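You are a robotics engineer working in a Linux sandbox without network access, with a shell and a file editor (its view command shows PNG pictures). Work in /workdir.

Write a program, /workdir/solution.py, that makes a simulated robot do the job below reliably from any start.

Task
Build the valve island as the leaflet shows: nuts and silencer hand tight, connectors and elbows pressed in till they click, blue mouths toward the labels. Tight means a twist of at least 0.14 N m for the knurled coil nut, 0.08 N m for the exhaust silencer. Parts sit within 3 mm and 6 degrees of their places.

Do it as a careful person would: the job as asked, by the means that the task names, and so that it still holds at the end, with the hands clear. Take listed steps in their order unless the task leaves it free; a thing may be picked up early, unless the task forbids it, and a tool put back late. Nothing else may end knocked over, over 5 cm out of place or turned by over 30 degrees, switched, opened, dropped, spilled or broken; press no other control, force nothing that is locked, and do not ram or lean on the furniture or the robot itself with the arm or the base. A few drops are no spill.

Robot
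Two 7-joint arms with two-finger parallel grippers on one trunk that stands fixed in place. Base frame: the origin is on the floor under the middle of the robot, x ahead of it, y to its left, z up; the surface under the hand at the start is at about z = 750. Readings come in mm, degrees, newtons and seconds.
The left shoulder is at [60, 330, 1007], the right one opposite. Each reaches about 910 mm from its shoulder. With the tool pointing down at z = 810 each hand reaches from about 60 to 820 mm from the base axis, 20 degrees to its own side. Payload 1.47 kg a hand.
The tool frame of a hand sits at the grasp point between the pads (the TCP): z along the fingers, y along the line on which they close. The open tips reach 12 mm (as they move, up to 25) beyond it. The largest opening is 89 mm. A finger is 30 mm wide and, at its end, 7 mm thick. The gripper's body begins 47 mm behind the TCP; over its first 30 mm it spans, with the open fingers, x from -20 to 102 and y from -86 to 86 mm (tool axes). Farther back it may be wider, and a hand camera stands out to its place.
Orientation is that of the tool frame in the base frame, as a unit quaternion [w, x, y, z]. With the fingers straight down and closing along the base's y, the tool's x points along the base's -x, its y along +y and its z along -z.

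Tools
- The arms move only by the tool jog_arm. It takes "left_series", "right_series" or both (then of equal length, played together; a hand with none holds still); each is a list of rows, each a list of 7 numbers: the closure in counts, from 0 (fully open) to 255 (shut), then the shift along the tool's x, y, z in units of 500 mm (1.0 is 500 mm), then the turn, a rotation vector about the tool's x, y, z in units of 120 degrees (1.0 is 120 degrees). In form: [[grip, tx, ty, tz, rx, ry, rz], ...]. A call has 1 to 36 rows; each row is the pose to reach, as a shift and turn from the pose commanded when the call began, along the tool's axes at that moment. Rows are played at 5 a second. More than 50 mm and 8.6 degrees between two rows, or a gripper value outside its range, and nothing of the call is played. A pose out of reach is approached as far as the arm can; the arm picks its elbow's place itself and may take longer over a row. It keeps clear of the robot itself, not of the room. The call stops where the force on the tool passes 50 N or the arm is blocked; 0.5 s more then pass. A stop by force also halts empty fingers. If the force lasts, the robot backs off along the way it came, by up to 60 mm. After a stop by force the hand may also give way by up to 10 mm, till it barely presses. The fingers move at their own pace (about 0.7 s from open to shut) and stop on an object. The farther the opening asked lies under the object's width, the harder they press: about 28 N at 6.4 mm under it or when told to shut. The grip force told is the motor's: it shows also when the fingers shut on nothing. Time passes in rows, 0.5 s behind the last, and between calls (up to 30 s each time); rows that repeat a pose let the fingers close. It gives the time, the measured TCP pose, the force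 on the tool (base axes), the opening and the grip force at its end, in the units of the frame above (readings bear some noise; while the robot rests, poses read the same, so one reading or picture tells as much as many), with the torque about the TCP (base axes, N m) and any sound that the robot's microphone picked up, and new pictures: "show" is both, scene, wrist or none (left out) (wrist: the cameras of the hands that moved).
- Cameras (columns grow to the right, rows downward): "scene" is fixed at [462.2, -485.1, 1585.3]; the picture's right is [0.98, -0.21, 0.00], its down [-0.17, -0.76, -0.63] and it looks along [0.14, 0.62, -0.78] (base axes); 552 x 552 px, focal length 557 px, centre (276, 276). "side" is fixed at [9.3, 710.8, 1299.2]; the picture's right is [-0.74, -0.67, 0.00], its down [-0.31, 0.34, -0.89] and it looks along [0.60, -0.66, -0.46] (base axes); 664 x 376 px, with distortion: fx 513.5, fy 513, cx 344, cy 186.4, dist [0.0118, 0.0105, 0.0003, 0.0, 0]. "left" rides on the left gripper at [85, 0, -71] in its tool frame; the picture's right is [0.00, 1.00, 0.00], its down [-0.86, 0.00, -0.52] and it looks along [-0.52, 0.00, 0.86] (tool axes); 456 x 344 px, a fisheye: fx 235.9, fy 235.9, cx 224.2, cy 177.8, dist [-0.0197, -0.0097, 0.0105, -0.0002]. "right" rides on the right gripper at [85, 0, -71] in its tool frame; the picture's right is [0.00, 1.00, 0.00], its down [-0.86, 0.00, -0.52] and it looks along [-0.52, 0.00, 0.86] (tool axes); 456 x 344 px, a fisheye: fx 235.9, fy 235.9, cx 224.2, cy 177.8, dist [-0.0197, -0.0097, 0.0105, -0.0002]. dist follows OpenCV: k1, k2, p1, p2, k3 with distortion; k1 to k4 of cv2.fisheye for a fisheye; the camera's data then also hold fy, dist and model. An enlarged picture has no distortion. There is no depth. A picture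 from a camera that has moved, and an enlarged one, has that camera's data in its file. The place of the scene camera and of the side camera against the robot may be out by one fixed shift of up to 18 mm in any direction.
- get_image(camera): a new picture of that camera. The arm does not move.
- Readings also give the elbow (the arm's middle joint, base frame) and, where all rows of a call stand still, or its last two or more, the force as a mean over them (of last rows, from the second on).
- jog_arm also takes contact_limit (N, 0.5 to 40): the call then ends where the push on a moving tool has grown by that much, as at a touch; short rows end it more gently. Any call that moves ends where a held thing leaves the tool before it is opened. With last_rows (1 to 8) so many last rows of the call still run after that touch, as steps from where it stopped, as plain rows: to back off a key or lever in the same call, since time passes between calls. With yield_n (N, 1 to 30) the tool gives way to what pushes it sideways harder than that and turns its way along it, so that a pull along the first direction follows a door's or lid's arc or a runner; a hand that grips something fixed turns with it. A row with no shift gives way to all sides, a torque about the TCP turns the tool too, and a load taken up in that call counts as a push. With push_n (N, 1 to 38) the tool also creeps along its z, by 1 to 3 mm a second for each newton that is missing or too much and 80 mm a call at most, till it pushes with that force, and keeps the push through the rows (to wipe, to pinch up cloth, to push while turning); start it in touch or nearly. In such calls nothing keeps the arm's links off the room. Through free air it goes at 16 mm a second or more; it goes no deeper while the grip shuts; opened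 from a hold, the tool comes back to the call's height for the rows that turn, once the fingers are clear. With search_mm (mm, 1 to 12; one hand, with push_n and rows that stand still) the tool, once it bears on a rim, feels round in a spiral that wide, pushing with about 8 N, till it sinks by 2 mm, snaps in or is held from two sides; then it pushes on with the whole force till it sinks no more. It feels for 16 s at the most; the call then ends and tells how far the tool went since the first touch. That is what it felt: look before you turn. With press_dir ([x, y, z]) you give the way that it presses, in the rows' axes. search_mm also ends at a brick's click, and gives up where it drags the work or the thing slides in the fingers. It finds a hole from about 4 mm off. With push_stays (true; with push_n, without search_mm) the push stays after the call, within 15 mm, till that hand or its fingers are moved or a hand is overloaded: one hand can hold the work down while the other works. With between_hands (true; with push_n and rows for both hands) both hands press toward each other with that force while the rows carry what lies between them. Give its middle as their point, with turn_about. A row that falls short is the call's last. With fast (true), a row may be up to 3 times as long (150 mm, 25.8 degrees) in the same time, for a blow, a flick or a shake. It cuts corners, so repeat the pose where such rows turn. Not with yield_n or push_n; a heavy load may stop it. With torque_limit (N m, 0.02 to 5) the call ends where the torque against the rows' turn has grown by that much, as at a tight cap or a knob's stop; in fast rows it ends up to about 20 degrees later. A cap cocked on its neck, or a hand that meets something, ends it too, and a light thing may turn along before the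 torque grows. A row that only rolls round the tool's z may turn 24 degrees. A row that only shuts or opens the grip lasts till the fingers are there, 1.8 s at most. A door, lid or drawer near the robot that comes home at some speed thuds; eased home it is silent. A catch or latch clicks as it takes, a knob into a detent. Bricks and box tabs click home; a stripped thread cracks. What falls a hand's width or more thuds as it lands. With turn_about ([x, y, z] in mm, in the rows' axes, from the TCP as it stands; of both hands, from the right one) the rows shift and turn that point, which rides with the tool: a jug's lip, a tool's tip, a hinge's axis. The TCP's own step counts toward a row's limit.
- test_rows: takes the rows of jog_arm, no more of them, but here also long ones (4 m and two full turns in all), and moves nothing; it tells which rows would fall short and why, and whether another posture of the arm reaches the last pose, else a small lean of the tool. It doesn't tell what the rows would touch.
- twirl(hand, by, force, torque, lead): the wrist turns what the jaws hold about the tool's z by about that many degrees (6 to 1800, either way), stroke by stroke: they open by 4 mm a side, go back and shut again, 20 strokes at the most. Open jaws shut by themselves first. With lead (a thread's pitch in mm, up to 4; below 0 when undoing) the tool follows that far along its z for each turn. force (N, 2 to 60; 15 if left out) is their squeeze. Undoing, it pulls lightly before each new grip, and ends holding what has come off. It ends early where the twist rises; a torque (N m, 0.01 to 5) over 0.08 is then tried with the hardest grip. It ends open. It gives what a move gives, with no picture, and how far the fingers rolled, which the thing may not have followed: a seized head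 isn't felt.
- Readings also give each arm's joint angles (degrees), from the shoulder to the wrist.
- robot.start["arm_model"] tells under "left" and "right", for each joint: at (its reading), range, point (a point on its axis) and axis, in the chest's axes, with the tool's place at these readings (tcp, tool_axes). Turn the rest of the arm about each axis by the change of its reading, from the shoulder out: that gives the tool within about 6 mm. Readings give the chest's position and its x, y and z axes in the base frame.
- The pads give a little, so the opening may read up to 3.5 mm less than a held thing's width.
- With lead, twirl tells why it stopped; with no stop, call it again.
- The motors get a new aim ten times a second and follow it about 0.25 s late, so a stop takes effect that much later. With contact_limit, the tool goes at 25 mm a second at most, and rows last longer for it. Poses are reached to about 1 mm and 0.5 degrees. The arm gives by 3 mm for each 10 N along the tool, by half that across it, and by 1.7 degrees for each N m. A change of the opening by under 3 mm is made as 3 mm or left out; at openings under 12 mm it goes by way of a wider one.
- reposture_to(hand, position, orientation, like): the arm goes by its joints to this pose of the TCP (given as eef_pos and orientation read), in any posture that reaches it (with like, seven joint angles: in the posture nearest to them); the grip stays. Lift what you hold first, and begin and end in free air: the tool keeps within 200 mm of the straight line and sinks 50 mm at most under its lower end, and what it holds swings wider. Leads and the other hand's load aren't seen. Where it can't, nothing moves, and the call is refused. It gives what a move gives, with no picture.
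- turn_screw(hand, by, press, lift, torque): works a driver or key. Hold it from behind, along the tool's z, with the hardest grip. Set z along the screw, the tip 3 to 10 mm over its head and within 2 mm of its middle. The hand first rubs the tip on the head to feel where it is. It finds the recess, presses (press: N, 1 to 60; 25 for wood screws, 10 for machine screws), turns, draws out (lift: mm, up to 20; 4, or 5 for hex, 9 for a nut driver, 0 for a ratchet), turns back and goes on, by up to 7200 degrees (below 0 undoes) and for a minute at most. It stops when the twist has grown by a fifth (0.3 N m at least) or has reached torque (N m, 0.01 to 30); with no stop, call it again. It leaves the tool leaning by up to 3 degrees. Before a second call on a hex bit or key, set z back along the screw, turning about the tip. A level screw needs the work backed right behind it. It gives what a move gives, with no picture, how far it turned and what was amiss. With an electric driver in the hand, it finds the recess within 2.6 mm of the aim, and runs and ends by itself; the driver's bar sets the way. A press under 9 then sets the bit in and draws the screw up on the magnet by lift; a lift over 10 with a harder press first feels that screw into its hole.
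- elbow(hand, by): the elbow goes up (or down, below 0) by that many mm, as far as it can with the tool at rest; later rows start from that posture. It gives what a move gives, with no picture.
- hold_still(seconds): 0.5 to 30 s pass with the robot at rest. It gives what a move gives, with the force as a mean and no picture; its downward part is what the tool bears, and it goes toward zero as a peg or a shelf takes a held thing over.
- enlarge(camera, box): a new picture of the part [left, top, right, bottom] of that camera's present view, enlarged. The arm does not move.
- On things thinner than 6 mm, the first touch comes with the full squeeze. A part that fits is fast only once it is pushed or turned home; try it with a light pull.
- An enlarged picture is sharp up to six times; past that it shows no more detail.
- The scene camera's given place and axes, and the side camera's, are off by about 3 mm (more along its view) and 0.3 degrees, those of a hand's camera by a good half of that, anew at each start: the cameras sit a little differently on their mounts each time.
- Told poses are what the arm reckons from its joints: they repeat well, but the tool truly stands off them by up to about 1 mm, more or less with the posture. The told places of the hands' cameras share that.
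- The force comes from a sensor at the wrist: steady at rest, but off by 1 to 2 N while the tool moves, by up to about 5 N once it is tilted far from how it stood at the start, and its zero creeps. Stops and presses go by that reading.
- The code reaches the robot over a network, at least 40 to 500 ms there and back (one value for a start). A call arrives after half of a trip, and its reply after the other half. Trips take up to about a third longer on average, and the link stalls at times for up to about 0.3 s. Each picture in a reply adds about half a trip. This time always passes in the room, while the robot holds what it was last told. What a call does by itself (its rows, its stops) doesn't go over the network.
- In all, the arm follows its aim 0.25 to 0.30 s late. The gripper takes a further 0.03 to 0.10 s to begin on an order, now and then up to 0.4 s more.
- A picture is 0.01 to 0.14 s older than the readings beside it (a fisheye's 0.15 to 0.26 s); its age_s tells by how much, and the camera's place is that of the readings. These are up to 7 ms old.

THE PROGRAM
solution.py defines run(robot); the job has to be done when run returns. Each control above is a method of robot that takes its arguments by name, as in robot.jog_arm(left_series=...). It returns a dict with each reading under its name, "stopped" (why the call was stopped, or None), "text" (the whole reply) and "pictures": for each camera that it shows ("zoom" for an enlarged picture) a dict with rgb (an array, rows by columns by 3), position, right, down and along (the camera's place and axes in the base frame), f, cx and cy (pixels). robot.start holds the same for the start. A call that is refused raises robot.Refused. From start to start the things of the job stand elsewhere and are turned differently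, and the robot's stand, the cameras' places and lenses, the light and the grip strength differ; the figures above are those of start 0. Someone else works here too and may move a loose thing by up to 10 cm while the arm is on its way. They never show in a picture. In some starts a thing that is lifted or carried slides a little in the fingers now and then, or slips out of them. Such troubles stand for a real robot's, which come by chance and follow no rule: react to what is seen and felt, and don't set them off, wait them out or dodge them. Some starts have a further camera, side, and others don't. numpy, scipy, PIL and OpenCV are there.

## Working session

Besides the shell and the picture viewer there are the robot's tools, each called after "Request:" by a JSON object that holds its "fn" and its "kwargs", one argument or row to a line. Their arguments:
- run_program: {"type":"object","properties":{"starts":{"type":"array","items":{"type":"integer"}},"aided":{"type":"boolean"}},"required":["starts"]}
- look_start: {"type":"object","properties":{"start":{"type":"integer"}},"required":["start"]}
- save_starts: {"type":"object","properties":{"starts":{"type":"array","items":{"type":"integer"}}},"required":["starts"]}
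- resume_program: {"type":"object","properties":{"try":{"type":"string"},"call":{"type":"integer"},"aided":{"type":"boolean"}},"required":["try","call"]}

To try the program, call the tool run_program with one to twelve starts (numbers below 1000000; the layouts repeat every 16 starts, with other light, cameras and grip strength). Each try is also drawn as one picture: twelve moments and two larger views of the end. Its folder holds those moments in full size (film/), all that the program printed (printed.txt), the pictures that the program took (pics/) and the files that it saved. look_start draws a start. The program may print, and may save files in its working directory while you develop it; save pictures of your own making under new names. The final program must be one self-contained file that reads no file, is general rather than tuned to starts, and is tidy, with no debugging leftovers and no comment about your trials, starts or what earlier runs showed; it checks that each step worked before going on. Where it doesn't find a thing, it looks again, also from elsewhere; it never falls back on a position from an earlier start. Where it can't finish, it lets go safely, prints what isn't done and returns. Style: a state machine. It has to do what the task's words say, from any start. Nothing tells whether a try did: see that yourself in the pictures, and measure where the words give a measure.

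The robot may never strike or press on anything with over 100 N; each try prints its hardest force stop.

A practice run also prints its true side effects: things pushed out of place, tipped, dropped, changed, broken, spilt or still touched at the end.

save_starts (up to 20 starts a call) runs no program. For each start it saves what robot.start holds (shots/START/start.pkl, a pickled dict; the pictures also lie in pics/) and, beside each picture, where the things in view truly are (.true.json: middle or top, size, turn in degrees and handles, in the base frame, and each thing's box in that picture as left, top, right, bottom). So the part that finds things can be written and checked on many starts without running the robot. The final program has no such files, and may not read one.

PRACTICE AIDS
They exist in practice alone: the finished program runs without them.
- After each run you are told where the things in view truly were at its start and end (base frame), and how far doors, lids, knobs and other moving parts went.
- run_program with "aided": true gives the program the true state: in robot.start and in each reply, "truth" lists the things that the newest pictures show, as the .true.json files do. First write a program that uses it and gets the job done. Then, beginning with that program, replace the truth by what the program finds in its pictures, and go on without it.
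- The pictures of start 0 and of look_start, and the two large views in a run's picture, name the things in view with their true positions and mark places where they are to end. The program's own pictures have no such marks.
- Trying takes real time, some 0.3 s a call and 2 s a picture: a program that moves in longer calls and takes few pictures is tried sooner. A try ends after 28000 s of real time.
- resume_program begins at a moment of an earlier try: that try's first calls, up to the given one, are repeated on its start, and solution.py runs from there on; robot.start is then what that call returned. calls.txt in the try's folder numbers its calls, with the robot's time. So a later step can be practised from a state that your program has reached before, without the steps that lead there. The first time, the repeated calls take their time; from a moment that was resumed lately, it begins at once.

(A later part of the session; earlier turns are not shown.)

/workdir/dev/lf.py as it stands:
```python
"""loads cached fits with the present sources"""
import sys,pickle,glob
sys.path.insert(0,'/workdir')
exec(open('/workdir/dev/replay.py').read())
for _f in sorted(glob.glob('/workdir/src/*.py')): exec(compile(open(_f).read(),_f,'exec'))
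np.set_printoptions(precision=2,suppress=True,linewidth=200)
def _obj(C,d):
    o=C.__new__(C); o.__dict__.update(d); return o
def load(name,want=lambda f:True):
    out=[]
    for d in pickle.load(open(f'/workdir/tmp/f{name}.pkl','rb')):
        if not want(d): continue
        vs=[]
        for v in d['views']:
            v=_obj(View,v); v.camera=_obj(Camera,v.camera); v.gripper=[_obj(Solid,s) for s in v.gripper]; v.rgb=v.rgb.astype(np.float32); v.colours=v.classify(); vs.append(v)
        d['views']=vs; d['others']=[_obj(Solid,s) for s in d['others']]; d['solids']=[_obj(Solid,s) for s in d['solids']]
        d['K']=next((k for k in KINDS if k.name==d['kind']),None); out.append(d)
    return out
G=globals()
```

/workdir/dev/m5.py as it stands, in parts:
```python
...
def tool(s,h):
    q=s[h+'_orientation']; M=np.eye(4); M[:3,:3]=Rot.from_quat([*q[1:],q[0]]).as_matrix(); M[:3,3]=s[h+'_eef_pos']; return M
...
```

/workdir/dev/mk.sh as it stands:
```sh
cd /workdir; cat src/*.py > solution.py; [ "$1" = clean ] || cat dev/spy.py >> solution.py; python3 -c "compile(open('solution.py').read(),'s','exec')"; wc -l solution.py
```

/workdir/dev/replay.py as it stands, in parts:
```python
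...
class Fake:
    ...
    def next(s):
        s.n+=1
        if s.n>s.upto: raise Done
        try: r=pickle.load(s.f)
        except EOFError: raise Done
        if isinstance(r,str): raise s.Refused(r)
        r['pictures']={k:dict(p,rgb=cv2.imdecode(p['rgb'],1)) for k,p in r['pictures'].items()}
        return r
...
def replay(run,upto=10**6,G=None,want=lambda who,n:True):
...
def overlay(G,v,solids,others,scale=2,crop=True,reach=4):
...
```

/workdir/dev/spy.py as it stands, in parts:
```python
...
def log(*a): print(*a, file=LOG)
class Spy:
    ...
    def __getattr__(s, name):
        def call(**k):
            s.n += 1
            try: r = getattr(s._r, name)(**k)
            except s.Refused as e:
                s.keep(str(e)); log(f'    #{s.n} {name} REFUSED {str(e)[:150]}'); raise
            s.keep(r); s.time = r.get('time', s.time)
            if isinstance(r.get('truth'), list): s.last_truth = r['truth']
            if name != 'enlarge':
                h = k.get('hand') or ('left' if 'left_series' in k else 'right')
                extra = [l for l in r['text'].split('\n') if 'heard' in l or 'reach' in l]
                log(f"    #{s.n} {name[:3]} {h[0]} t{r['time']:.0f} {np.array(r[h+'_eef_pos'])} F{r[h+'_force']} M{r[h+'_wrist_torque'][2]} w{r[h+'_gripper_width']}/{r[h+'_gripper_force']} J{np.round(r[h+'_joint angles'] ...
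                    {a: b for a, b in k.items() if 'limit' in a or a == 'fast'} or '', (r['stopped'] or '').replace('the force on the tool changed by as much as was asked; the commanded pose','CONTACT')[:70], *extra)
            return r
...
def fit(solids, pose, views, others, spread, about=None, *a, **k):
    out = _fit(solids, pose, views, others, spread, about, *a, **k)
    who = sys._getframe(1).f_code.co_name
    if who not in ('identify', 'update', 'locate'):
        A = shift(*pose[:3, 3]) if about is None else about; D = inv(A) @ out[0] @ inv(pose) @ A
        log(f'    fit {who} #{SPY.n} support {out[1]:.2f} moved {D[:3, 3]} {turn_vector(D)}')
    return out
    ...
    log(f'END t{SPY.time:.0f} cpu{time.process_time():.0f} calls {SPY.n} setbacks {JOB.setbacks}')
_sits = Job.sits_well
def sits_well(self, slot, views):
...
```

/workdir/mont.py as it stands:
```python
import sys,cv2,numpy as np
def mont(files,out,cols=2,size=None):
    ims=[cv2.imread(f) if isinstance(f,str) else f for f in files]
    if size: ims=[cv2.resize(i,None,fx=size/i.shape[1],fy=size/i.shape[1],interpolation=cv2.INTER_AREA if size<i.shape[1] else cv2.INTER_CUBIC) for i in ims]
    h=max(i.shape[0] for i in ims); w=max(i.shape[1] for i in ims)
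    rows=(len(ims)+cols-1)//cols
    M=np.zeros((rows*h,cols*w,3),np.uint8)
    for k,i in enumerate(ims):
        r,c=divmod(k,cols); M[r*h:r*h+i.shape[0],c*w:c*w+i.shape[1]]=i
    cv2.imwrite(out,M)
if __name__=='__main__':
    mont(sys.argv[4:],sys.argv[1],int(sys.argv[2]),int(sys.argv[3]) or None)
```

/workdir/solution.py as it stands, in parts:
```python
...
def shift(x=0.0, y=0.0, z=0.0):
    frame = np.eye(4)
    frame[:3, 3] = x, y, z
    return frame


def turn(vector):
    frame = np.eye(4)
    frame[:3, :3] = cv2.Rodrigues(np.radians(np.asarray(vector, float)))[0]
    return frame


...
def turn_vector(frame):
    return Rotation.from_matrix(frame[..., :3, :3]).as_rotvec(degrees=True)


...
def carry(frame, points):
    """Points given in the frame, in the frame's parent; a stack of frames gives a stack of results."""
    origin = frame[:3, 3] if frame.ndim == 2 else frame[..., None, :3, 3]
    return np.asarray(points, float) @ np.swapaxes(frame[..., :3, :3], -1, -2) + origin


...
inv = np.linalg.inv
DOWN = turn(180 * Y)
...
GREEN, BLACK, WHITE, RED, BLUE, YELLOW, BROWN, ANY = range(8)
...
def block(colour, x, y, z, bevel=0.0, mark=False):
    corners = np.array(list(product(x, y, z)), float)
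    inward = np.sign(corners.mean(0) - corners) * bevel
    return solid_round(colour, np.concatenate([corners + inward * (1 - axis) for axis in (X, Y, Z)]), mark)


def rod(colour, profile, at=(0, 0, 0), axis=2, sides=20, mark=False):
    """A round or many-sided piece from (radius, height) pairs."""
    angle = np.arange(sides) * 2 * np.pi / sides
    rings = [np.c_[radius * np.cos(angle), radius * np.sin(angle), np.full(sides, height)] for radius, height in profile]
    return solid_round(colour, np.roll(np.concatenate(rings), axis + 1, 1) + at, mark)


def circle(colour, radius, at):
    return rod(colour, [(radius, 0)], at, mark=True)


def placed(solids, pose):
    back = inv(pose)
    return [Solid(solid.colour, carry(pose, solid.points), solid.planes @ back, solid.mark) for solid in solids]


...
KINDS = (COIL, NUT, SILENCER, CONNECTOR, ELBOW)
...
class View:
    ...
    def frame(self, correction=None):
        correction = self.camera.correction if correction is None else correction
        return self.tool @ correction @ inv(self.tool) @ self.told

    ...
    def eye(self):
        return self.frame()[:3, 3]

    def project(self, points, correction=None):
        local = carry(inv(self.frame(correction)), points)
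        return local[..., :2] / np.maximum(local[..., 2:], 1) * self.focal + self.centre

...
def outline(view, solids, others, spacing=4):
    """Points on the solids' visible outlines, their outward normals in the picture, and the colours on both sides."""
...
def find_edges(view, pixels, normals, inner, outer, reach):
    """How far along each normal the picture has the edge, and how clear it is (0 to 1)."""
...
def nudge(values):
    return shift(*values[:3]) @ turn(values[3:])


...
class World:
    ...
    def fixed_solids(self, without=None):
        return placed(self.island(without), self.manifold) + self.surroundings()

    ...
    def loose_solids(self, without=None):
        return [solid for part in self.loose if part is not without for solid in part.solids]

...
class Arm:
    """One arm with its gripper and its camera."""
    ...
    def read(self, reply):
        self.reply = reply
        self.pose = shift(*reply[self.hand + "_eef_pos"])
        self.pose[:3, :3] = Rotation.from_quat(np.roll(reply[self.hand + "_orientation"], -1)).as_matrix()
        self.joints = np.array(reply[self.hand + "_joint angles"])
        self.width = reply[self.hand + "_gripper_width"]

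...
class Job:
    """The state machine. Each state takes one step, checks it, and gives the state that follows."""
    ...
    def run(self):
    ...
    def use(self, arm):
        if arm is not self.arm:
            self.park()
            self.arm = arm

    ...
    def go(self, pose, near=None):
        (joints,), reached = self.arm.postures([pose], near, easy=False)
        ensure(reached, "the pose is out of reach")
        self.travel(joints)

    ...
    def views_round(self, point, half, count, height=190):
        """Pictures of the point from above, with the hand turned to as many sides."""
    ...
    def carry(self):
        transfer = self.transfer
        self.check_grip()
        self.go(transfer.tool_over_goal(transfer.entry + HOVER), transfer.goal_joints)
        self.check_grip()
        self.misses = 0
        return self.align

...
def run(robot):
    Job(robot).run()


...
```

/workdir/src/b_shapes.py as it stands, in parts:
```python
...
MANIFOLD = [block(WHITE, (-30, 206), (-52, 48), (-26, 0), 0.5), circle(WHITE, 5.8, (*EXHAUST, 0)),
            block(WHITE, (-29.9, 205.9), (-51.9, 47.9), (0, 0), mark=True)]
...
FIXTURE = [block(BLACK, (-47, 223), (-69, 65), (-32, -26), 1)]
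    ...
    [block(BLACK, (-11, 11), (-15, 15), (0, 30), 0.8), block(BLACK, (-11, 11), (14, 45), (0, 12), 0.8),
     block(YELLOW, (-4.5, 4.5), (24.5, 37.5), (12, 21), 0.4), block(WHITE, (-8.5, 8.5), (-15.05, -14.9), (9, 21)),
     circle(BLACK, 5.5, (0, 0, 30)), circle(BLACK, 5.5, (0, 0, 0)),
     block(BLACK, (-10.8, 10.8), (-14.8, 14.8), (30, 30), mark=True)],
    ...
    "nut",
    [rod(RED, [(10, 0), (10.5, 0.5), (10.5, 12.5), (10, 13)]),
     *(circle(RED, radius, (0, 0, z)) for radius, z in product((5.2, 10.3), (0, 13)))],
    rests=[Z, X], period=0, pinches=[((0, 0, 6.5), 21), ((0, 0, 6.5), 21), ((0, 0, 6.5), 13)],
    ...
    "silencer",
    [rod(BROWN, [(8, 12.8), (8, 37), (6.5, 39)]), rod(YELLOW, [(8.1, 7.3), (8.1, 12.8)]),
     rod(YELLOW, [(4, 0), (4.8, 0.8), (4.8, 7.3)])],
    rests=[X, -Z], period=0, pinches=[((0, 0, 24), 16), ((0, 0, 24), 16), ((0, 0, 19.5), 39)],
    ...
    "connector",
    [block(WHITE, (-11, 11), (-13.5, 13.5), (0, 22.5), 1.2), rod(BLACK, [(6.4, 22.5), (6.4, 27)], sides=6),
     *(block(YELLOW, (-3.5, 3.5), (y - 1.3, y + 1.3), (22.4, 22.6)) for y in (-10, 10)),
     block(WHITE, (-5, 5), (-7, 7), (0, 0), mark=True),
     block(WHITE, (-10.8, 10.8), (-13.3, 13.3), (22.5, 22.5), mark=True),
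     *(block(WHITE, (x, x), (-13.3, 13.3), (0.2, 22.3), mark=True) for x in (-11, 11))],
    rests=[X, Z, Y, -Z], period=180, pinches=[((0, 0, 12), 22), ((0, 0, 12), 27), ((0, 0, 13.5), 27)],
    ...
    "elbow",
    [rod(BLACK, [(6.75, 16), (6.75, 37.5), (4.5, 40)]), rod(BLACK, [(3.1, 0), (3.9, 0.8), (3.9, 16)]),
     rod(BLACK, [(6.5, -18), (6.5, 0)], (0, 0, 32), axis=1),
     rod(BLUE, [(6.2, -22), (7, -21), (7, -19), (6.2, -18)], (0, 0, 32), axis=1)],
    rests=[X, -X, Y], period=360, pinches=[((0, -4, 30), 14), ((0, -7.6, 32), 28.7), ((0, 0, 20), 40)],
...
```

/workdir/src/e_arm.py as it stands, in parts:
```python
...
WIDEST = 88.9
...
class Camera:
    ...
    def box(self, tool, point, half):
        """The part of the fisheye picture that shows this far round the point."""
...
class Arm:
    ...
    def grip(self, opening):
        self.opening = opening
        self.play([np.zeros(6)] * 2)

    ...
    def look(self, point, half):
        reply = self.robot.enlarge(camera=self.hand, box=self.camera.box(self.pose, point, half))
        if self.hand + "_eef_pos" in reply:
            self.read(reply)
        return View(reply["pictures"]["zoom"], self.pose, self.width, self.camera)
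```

View /workdir/tmp/m1.png

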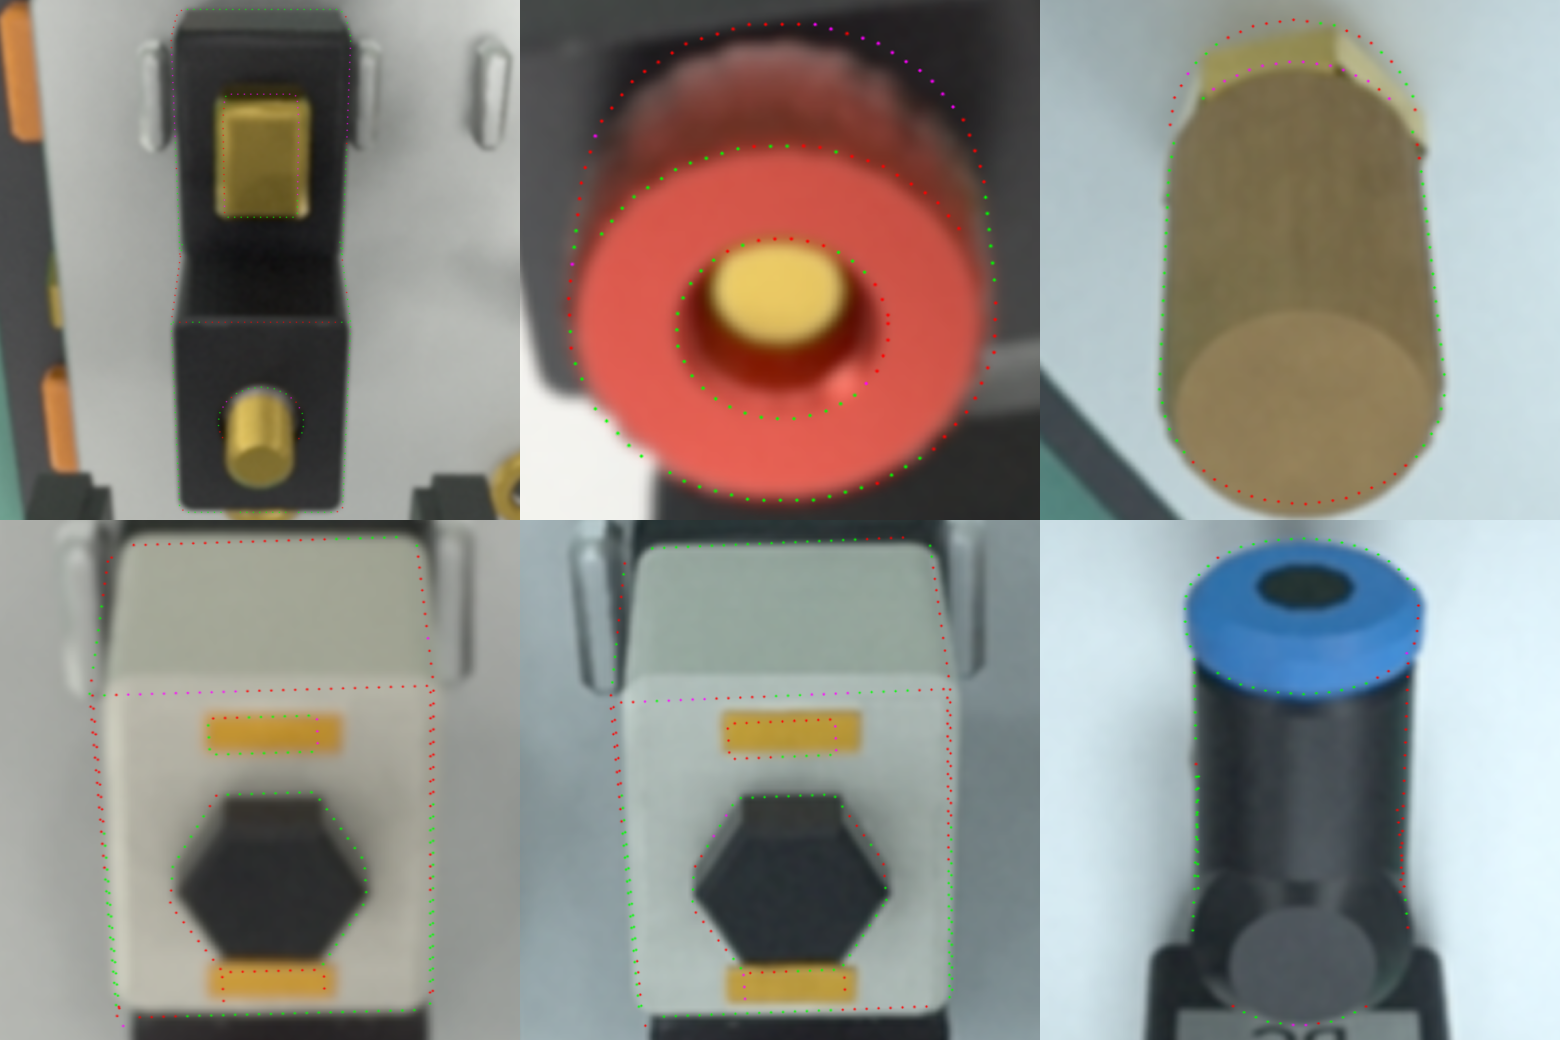

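View /workdir/tmp/m.png

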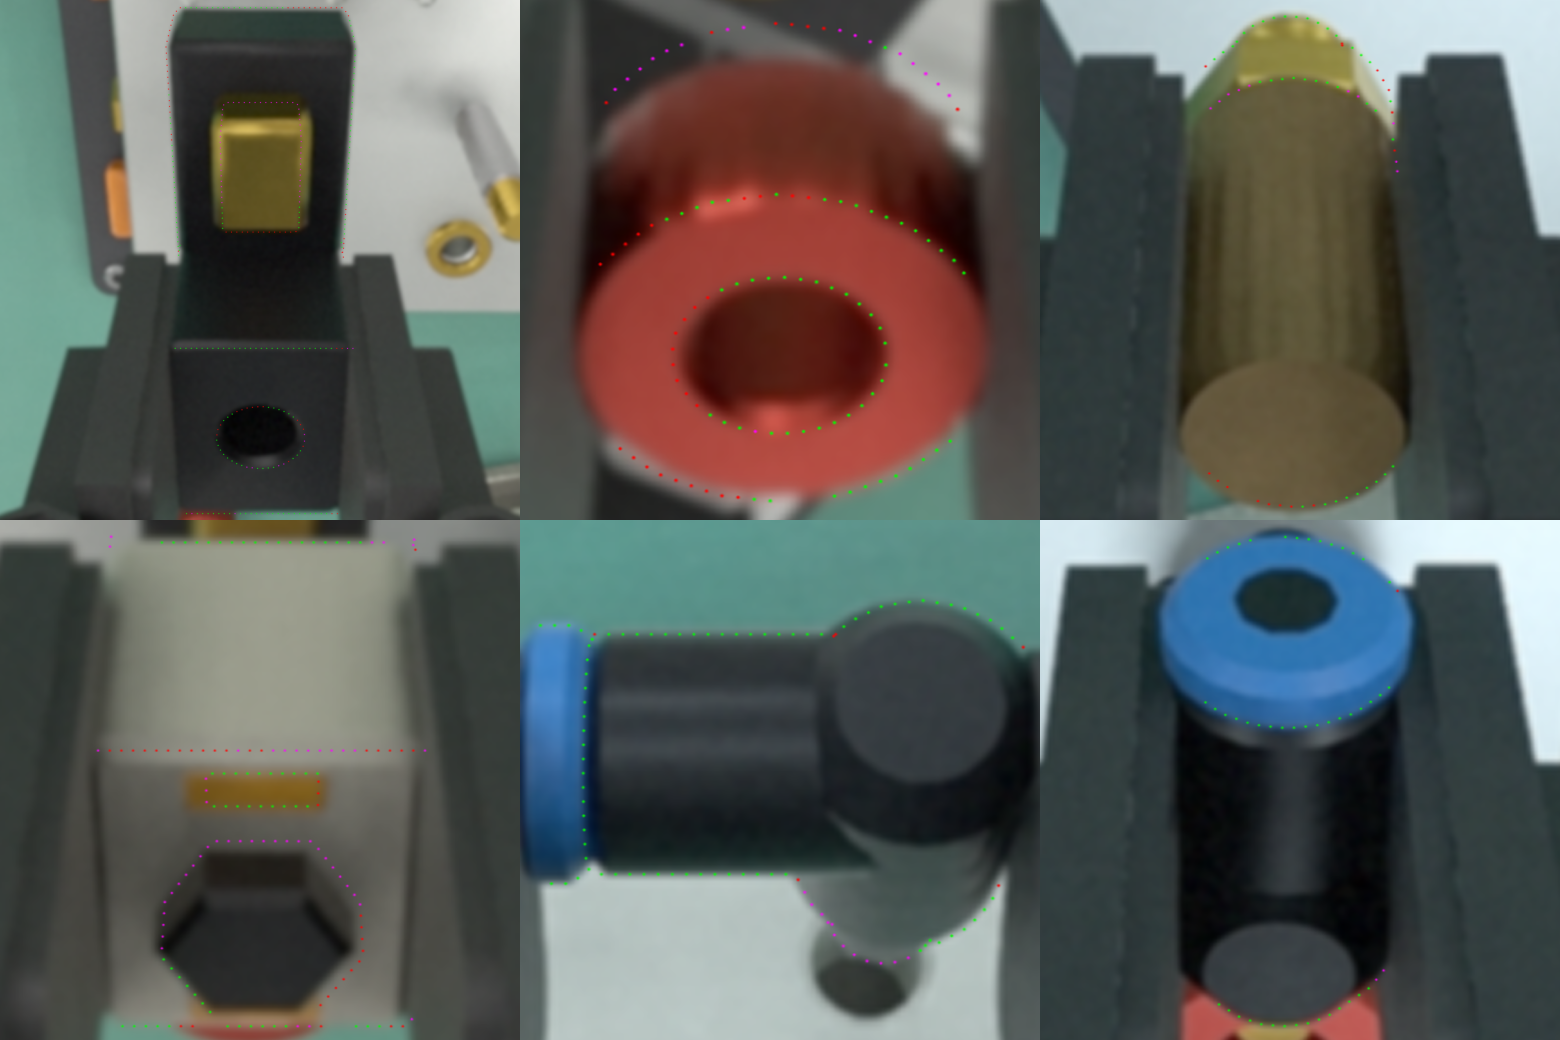

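```bash
cd /workdir; cat > dev/cache.py <<'E'
"""cache.py run : replays a run and keeps its fits (and the close looks at loose parts) in tmp/f<run>.pkl"""
exec(open('/workdir/dev/replay.py').read())
G=globals(); name=sys.argv[1]
d=glob.glob(f'/workdir/runs/{name}*')[0]; os.chdir('/workdir/tmp')
exec(compile(open(d+'/solution.py').read(),d+'/solution.py','exec'),G)
OUT=[]
def sv(v): return dict(v.__dict__,camera=copy.deepcopy(v.camera.__dict__),gripper=[s.__dict__ for s in v.gripper],colours=None,rgb=np.uint8(np.clip(v.rgb+.5,0,255)))
def keep(who,solids,pose,views,others,spread,about,out):
    OUT.append(dict(who=who,n=SPY.n,solids=[s.__dict__ for s in solids],pose=pose,views=[sv(v) for v in views],others=[s.__dict__ for s in others],spread=spread,about=about,out=out,
      truth=getattr(SPY,'last_truth',None),kind=next((k.name for k in KINDS if k.solids is solids),None),filled=[s.filled for s in JOB.world.slots],manifold=JOB.world.manifold,
      place=JOB.transfer and JOB.transfer.place,grasp=JOB.transfer and JOB.transfer.grasp.__dict__,hand=JOB.arm.hand,mount=JOB.arm.camera.mount))
inner=_fit
def hook(solids,pose,views,others,spread,about=None,*a,**k):
    out=inner(solids,pose,views,others,spread,about,*a,**k); who=sys._getframe(2).f_code.co_name
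    if who not in('identify','update','locate'): keep(who,solids,pose,views,others,spread,about,out)
    return out
_fit=hook
_look=Arm.look
def look(s,*a):
    global LAST; LAST=_look(s,*a); return LAST
Arm.look=look
_g=Job.grasp
def grasp(s):
    p=s.transfer.part; keep('loose',p.kind.solids,p.pose,[LAST],s.world.fixed_solids()+s.world.loose_solids(p),None,None,(p.pose,1)); return _g(s)
Job.grasp=grasp
try: run(Fake(d,10**6))
except Done: pass
pickle.dump(OUT,open(f'/workdir/tmp/f{name}.pkl','wb')); print(len(OUT))
E
time python3 dev/cache.py 029
cat > dev/ba.py <<'E'
exec(open('/workdir/dev/lf.py').read())
from scipy.optimize import least_squares
P=dict(c_hx=11,c_y0=-15,c_y1=15,c_h=30,c_y2=45,c_sh=12,c_bx=5,c_b0=24.5,c_b1=37.5,c_bt=21,c_bore=5,c_in=0.2,
 n_r=10.5,n_z0=3,n_h=13,n_bore=4.8,n_top=10.3,
 s_r=8,s_z0=12.8,s_h=39,s_hex=7.6,s_hz=7.3,s_tr=4.8,s_top=7.8,
 k_hx=11,k_hy=13.5,k_h=22.5,k_hex=6,k_top=27,k_mx=4.5,k_my=10,k_mw=1.3,k_z0=0,k_in=.2,
 e_r=6.9,e_z0=16,e_z1=37.5,e_top=4.5,e_h=40,e_sr=3.9,e_mr=6.5,e_mz=32,e_b0=-22,e_b1=-18,e_br=7,e_hole=3,e_tm=4.5)
def model(p):
    class q: pass
    q.__dict__ if 0 else [setattr(q,k,v) for k,v in p.items()]
    return dict(
    coil=[block(BLACK,(-q.c_hx,q.c_hx),(q.c_y0,q.c_y1),(0,q.c_h),.8),block(BLACK,(-q.c_hx,q.c_hx),(14,q.c_y2),(0,q.c_sh),.8),block(YELLOW,(-q.c_bx,q.c_bx),(q.c_b0,q.c_b1),(q.c_sh,q.c_bt),.4),
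      block(WHITE,(-8.5,8.5),(q.c_y0-.05,q.c_y0+.1),(9,21)),circle(BLACK,q.c_bore,(0,0,q.c_h)),block(BLACK,(q.c_in-q.c_hx,q.c_hx-q.c_in),(q.c_y0+q.c_in,q.c_y1-q.c_in),(q.c_h,q.c_h),mark=True)],
    nut=[rod(RED,[(q.n_r-.4,q.n_z0),(q.n_r,q.n_z0+.4),(q.n_r,q.n_h-.4),(q.n_r-.4,q.n_h)]),rod(RED,[(7,0),(7,q.n_z0)]),circle(RED,q.n_bore,(0,0,q.n_h)),circle(RED,q.n_top,(0,0,q.n_h))],
    silencer=[rod(BROWN,[(q.s_r,q.s_z0),(q.s_r,q.s_h)]),rod(YELLOW,[(q.s_hex,q.s_hz),(q.s_hex,q.s_z0)]),rod(YELLOW,[(q.s_tr-.8,0),(q.s_tr,.8),(q.s_tr,q.s_hz)]),circle(BROWN,q.s_top,(0,0,q.s_h))],
    connector=[block(WHITE,(-q.k_hx,q.k_hx),(-q.k_hy,q.k_hy),(q.k_z0,q.k_h),1.2),rod(BLACK,[(q.k_hex,q.k_h),(q.k_hex,q.k_top)],sides=6),
      *(block(YELLOW,(-q.k_mx,q.k_mx),(y-q.k_mw,y+q.k_mw),(q.k_h-.1,q.k_h+.1)) for y in(-q.k_my,q.k_my)),
      block(WHITE,(q.k_in-q.k_hx,q.k_hx-q.k_in),(q.k_in-q.k_hy,q.k_hy-q.k_in),(q.k_h,q.k_h),mark=True),
      *(block(WHITE,(x,x),(q.k_in-q.k_hy,q.k_hy-q.k_in),(q.k_z0+q.k_in,q.k_h-q.k_in),mark=True) for x in(-q.k_hx,q.k_hx))],
    elbow=[rod(BLACK,[(q.e_r,q.e_z0),(q.e_r,q.e_z1),(q.e_top,q.e_h)]),rod(BLACK,[(q.e_sr-.8,0),(q.e_sr,.8),(q.e_sr,q.e_z0)]),rod(BLACK,[(q.e_mr,q.e_b1),(q.e_mr,0)],(0,0,q.e_mz),axis=1),
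      rod(BLUE,[(q.e_br-.8,q.e_b0),(q.e_br,q.e_b0+1),(q.e_br,q.e_b1-1),(q.e_br-.8,q.e_b1)],(0,0,q.e_mz),axis=1),rod(BLACK,[(q.e_hole,q.e_b0-.05),(q.e_hole,q.e_b0+.1)],(0,0,q.e_mz),axis=1),circle(BLACK,q.e_tm,(0,0,q.e_h))])
F=load('029',lambda f:f['who'] in('loose','measure_hold','sits_well') and f['n']<700)
obs=[]
for f in F:
    v=f['views'][0]; K=f['K']
    pose=f['pose'] if f['who']=='sits_well' else f['out'][0]
    sp={'loose':(3,3,.8,.4,.4,5),'measure_hold':(2,2,1.5,1,1.5,1),'sits_well':(.5,.5,.3,.7,.7,2)}[f['who']]
    obs.append(dict(v=v,k=K.name,pose=pose,about=shift(*carry(pose,K.middle)),sp=np.array(sp),x=np.zeros(6),others=f['others'],who=f['who'],n=f['n']))
def posed(o,x): return o['about']@nudge(x)@inv(o['about'])@o['pose']
def marks(o,M,reach):
    S=placed(M[o['k']],posed(o,o['x'])); v=o['v']; p,n,i,ou=outline(v,S,o['others'],3); px=v.project(p)
    sup=np.array([(v.project(s.points)@n.T).max(0)-(px*n).sum(1) for s in S]); sup[np.array([s.colour for s in S])[:,None]!=i]=1e3
    sup=abs(sup); sup+=np.array([[1e-3*(s.mark!=(a==b)) for a,b in zip(i,ou)] for s in S])
    off,cl=find_edges(v,px,n,i,ou,reach); o['m']=(sup.argmin(0),n,((px+n*off[:,None])*n).sum(1),cl,carry(inv(v.frame()),p)[:,2]/v.focal)
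def res(o,M,x):
    idx,n,e,cl,sc=o['m']; T=posed(o,x); r=np.zeros(len(idx))
    for j,s in enumerate(M[o['k']]):
        w=idx==j
        if w.any(): r[w]=(o['v'].project(carry(T,s.points))@n[w].T).max(0)-e[w]
    return r*sc
P0=dict(P); names=list(P)
for it,reach in enumerate((6,5,4,4,3,3)):
    M=model(P); Ms=[model({**P,k:P[k]+.02}) for k in names]; N=len(names)
    H=np.eye(N)/1.5**2; g=np.array([(P[k]-P0[k]) for k in names])/1.5**2; back=[]; tot=[]
    for o in obs:
        marks(o,M,reach); r=res(o,M,o['x']); tol=.5 if it<2 else .25
        Jp=np.stack([(res(o,m,o['x'])-r)/.02 if k[0]=={'connector':'k'}.get(o['k'],o['k'][0]) else 0*r for k,m in zip(names,Ms)],1); Jx=np.stack([(res(o,M,o['x']+.02*e)-r)/.02 for e in np.eye(6)],1)
        w=o['m'][3]/(tol**2+r**2)*min(1,60/len(r))
        A=(Jx.T*w)@Jx+np.diag(1/o['sp']**2); B=(Jx.T*w)@Jp; b=(Jx.T*w)@r+o['x']/o['sp']**2
        H+=(Jp.T*w)@Jp-B.T@np.linalg.solve(A,B); g+=(Jp.T*w)@r-B.T@np.linalg.solve(A,b); back.append((A,B,b)); tot.append(np.median(abs(r)))
    d=-np.linalg.solve(H,g)
    for k,x in zip(names,d): P[k]+=x
    for o,(A,B,b) in zip(obs,back): o['x']=o['x']-np.linalg.solve(A,b+B@d)
    print(it,np.mean(tot))
sd=np.sqrt(np.diag(np.linalg.inv(H)))
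print('; '.join(f'{k} {P[k]:.2f}±{s:.2f}' for k,s in zip(names,sd)))
M=model(P); pick=[next(o for o in obs if o['k']==k and o['who']==w) for w in('loose','measure_hold','sits_well') for k in M]
mont([overlay(G,o['v'],placed(M[o['k']],posed(o,o['x'])),o['others'],5) for o in pick],'tmp/m.png',5,380)
for o in obs:
    if o['who']=='measure_hold': R=o['v'].tool[:3,:3]; print(o['k'],o['n'],R.T@o['x'][:3],R.T@o['x'][3:])
E
time python3 dev/ba.py
```

```text
The valve island is built.
136
0 0.2439849313165684
1 0.13571650619455394
2 0.1278929872944259
3 0.1175441330193634
4 0.11253266020378927
5 0.11107786891425046
c_hx 10.92±0.03; c_y0 -15.67±0.10; c_y1 12.87±0.37; c_h 29.46±0.30; c_y2 44.62±0.20; c_sh 11.45±0.41; c_bx 5.55±0.04; c_b0 23.95±0.26; c_b1 38.09±0.16; c_bt 20.28±0.56; c_bore 4.74±0.05; c_in -1.94±0.37; n_r 10.09±0.04; n_z0 2.19±0.41; n_h 13.00±0.37; n_bore 4.97±0.03; n_top 10.09±0.06; s_r 8.00±0.05; s_z0 12.62±0.39; s_h 37.89±0.37; s_hex 7.52±0.16; s_hz 6.56±0.54; s_tr 4.95±0.23; s_top 6.55±0.09; k_hx 10.88±0.03; k_hy 13.52±0.04; k_h 22.59±0.29; k_hex 6.38±0.04; k_top 26.70±0.30; k_mx 4.49±0.05; k_my 10.08±0.04; k_mw 1.50±0.03; k_z0 -0.15±0.33; k_in 0.01±0.04; e_r 6.94±0.04; e_z0 16.28±0.20; e_z1 36.92±0.15; e_top 4.51±0.13; e_h 39.78±0.15; e_sr 3.89±0.05; e_mr 6.68±0.03; e_mz 31.59±0.15; e_b0 -21.93±0.07; e_b1 -17.84±0.06; e_br 7.08±0.04; e_hole 2.89±0.05; e_tm 4.50±0.04
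coil 52 [-0.02 -0.07  0.53] [ 0.03 -0.59  0.38]
coil 68 [ 0.34 -0.01 -0.  ] [ 0.04 -0.51  0.01]
coil 87 [ 0.24 -0.19  0.19] [-0.18 -0.36  0.7 ]
coil 104 [-0.11 -0.2   0.62] [-0.04 -0.25  0.72]
nut 121 [-0.01  0.07  0.08] [0.71 0.07 0.04]
nut 180 [ 0.22 -0.02 -0.3 ] [ 0.55 -0.2  -0.01]
nut 238 [ 0.11  0.05 -0.11] [ 0.48 -0.35 -0.02]
nut 301 [-1.02  0.16  0.79] [-0.26 -0.61  0.06]
silencer 361 [-0.49 -0.04  0.08] [0.02 0.22 0.12]
silencer 378 [ 0.27 -0.11 -0.41] [-0.34  0.39 -0.02]
connector 428 [-0.22 -0.05  0.22] [ 0.73 -1.08 -0.39]
connector 444 [-0.56 -0.42  0.67] [-0.33  0.87  0.53]
connector 466 [-1.26  0.13  1.48] [-0.21 -2.01 -0.96]
connector 484 [-0.09  0.15 -0.01] [-1.1   1.85  0.83]
connector 504 [ 2.21 -0.24 -2.72] [ 0.94  0.52 -0.13]
connector 531 [-0.1   0.16  0.09] [-1.28  1.34  0.95]
connector 549 [-0.41 -0.2   0.44] [0.97 0.95 2.09]
connector 567 [-2.05  0.19  1.21] [ 0.08 -2.26 -1.2 ]
connector 584 [-0.44  0.13  0.2 ] [-0.93  1.51  0.63]
elbow 604 [-1.18 -0.13  1.46] [-0.55 -0.38 -0.22]
elbow 609 [-0.48 -0.04  0.6 ] [-0.65 -0.63 -0.25]
elbow 613 [-0.72 -0.05  0.82] [-0.62 -0.7  -0.22]
elbow 618 [-0.53 -0.18  0.39] [-0.25 -1.43 -0.16]
elbow 636 [-0.03  0.01 -0.2 ] [-0.51 -0.    0.45]
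elbow 656 [ 1.51 -0.02 -1.49] [-0.3  -1.21  0.29]
elbow 672 [ 0.03 -0.04 -0.39] [-0.31 -0.41  0.13]
elbow 693 [ 0.83 -0.46 -1.05] [ 1.11 -0.31  0.83]
real	1m9.131s
user	1m41.208s
sys	0m0.656s

real	0m15.386s
user	0m14.886s
sys	0m0.523s
```

View /workdir/tmp/m.png

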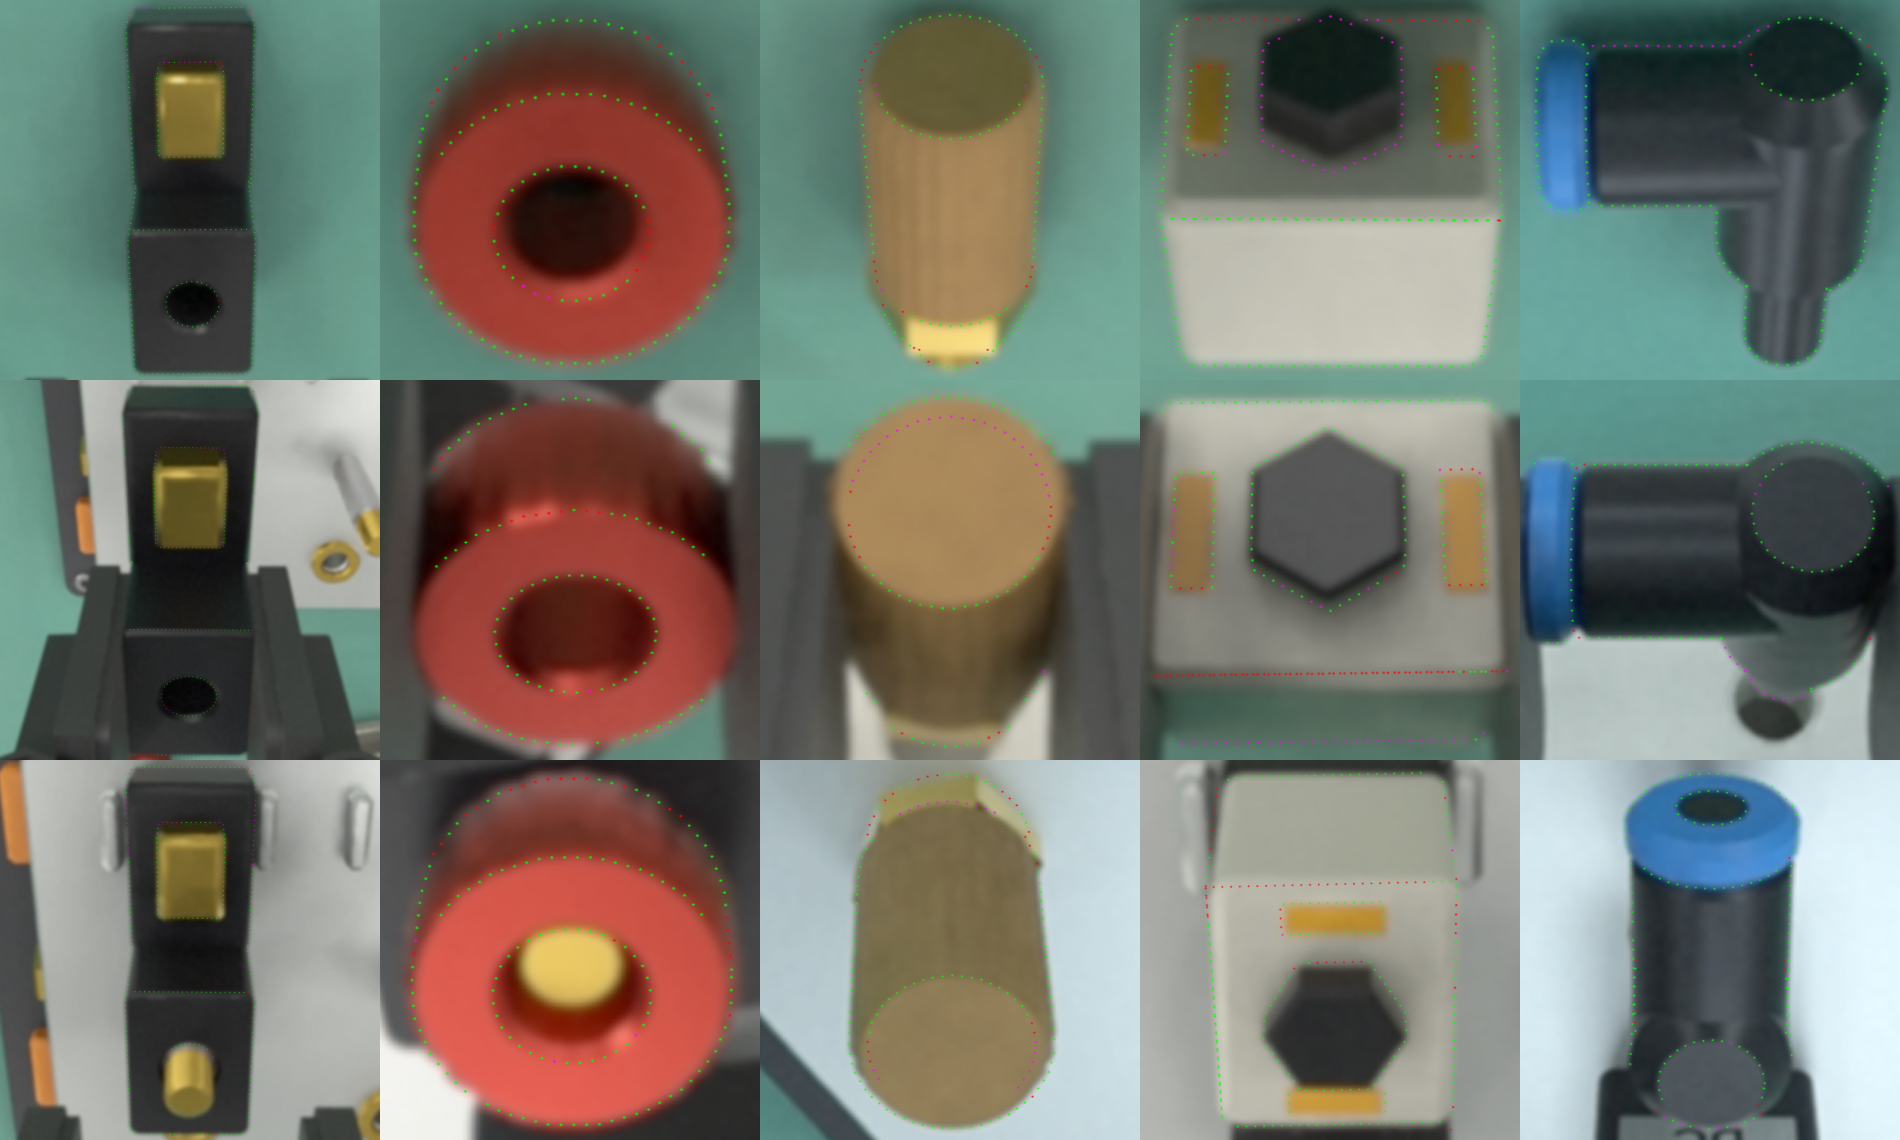

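```bash
cd /workdir; python3 - <<'E'
import re
def sub(f,a,b):
    s=open(f).read(); assert s.count(a)==1,(f,a,s.count(a)); open(f,'w').write(s.replace(a,b))
sub('src/e_arm.py','''        reply = self.robot.enlarge(camera=self.hand, box=self.camera.box(self.pose, point, half))
        if self.hand + "_eef_pos" in reply:
            self.read(reply)
''','''        """A picture of this far round the point, taken once the arm has come to rest."""
        self.read(self.robot.hold_still(seconds=0.8))
        reply = self.robot.enlarge(camera=self.hand, box=self.camera.box(self.pose, point, half))
''')
sub('src/b_shapes.py','''block(YELLOW, (-4.5, 4.5), (24.5, 37.5), (12, 21), 0.4)''','''block(YELLOW, (-5.5, 5.5), (24, 38), (12, 21), 0.4)''')
sub('src/b_shapes.py','''circle(BLACK, 5.5, (0, 0, 30)), circle(BLACK, 5.5, (0, 0, 0))''','''circle(BLACK, 4.8, (0, 0, 30)), circle(BLACK, 4.8, (0, 0, 0))''')
sub('src/b_shapes.py','''    [rod(RED, [(10, 0), (10.5, 0.5), (10.5, 12.5), (10, 13)]),
     *(circle(RED, radius, (0, 0, z)) for radius, z in product((5.2, 10.3), (0, 13)))],''','''    [rod(RED, [(9.8, 2.2), (10.2, 2.6), (10.2, 12.6), (9.8, 13)]), rod(RED, [(7, 0), (7, 2.2)]),
     circle(RED, 5, (0, 0, 13)), circle(RED, 10.1, (0, 0, 13))],''')
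sub('src/b_shapes.py','''    [rod(BROWN, [(8, 12.8), (8, 37), (6.5, 39)]), rod(YELLOW, [(8.1, 7.3), (8.1, 12.8)]),
     rod(YELLOW, [(4, 0), (4.8, 0.8), (4.8, 7.3)])],''','''    [rod(BROWN, [(8, 12.8), (8, 37.5), (6.8, 39)]), rod(YELLOW, [(7.6, 7.3), (7.6, 12.8)]),
     rod(YELLOW, [(4, 0), (4.8, 0.8), (4.8, 7.3)]), circle(BROWN, 6.8, (0, 0, 39))],''')
sub('src/b_shapes.py','''rod(BLACK, [(6.4, 22.5), (6.4, 27)], sides=6),
     *(block(YELLOW, (-3.5, 3.5), (y - 1.3, y + 1.3), (22.4, 22.6)) for y in (-10, 10)),
     block(WHITE, (-5, 5), (-7, 7), (0, 0), mark=True),
     block(WHITE, (-10.8, 10.8), (-13.3, 13.3), (22.5, 22.5), mark=True),
     *(block(WHITE, (x, x), (-13.3, 13.3), (0.2, 22.3), mark=True) for x in (-11, 11))],''','''rod(BLACK, [(6.2, 22.5), (6.2, 27)], sides=6),
     *(block(YELLOW, (-4.5, 4.5), (y - 1.5, y + 1.5), (22.4, 22.6)) for y in (-10, 10)),
     block(WHITE, (-6, 6), (-7.5, 7.5), (0, 0), mark=True)],''')
sub('src/b_shapes.py','''    [rod(BLACK, [(6.75, 16), (6.75, 37.5), (4.5, 40)]), rod(BLACK, [(3.1, 0), (3.9, 0.8), (3.9, 16)]),
     rod(BLACK, [(6.5, -18), (6.5, 0)], (0, 0, 32), axis=1),
     rod(BLUE, [(6.2, -22), (7, -21), (7, -19), (6.2, -18)], (0, 0, 32), axis=1)],''','''    [rod(BLACK, [(7, 16.4), (7, 37.1), (4.5, 40)]), rod(BLACK, [(3.1, 0), (3.9, 0.8), (3.9, 16.4)]),
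     rod(BLACK, [(6.7, -18), (6.7, 0)], (0, 0, 31.8), axis=1), circle(BLACK, 4.5, (0, 0, 40)),
     rod(BLUE, [(6.3, -22), (7.1, -21), (7.1, -19), (6.3, -18)], (0, 0, 31.8), axis=1),
     rod(BLACK, [(2.9, -22.05), (2.9, -21.9)], (0, 0, 31.8), axis=1)],''')
s=open('dev/spy.py').read()
s=s.replace("if name != 'enlarge':","if name not in ('enlarge', 'hold_still'):")
s=s[:s.index('_sits = Job.sits_well')]
open('dev/spy.py','w').write(s)
E
sh dev/mk.sh; cat >> solution.py <<'E'
def calibrate(self):
    world = self.world
    for arm in sorted(self.arms, key=lambda arm: arm is not self.arm):
        self.use(arm)
        middle = carry(world.manifold, 88 * X)
        views = self.views_round(middle, 135, 3)
        pose, support = fit(MANIFOLD + FIXTURE, world.manifold, views, world.loose_solids(), (3, 3, 0.5, 0, 0, 1),
                            shift(*middle), (5, 3, 2, 1.5, 1, 1), (1.5, 1.5, 1.5, 0.2, 0.2, 0.2))
        log(arm.hand, pose[:3, 3], arm.camera.correction[:3, 3], turn_vector(arm.camera.correction) * 10)
        self.go(shift(420, 330 * arm.side, 950) @ turn(180 * Z) @ DOWN)
        for w in (20, 0):
            arm.grip(w)
            v = arm.look(carry(arm.pose, 12 * Z), 35)
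            fit(MANIFOLD, arm.pose @ shift(z=200), [v], [], (1, 0, 0, 0, 0, 0))
            log('grip', arm.width, arm.reply[arm.hand + '_gripper_force'], carry(inv(arm.pose), v.told[:3, 3]))
        arm.grip(WIDEST)
Job.calibrate = calibrate
E
```

```text
1587 solution.py
```

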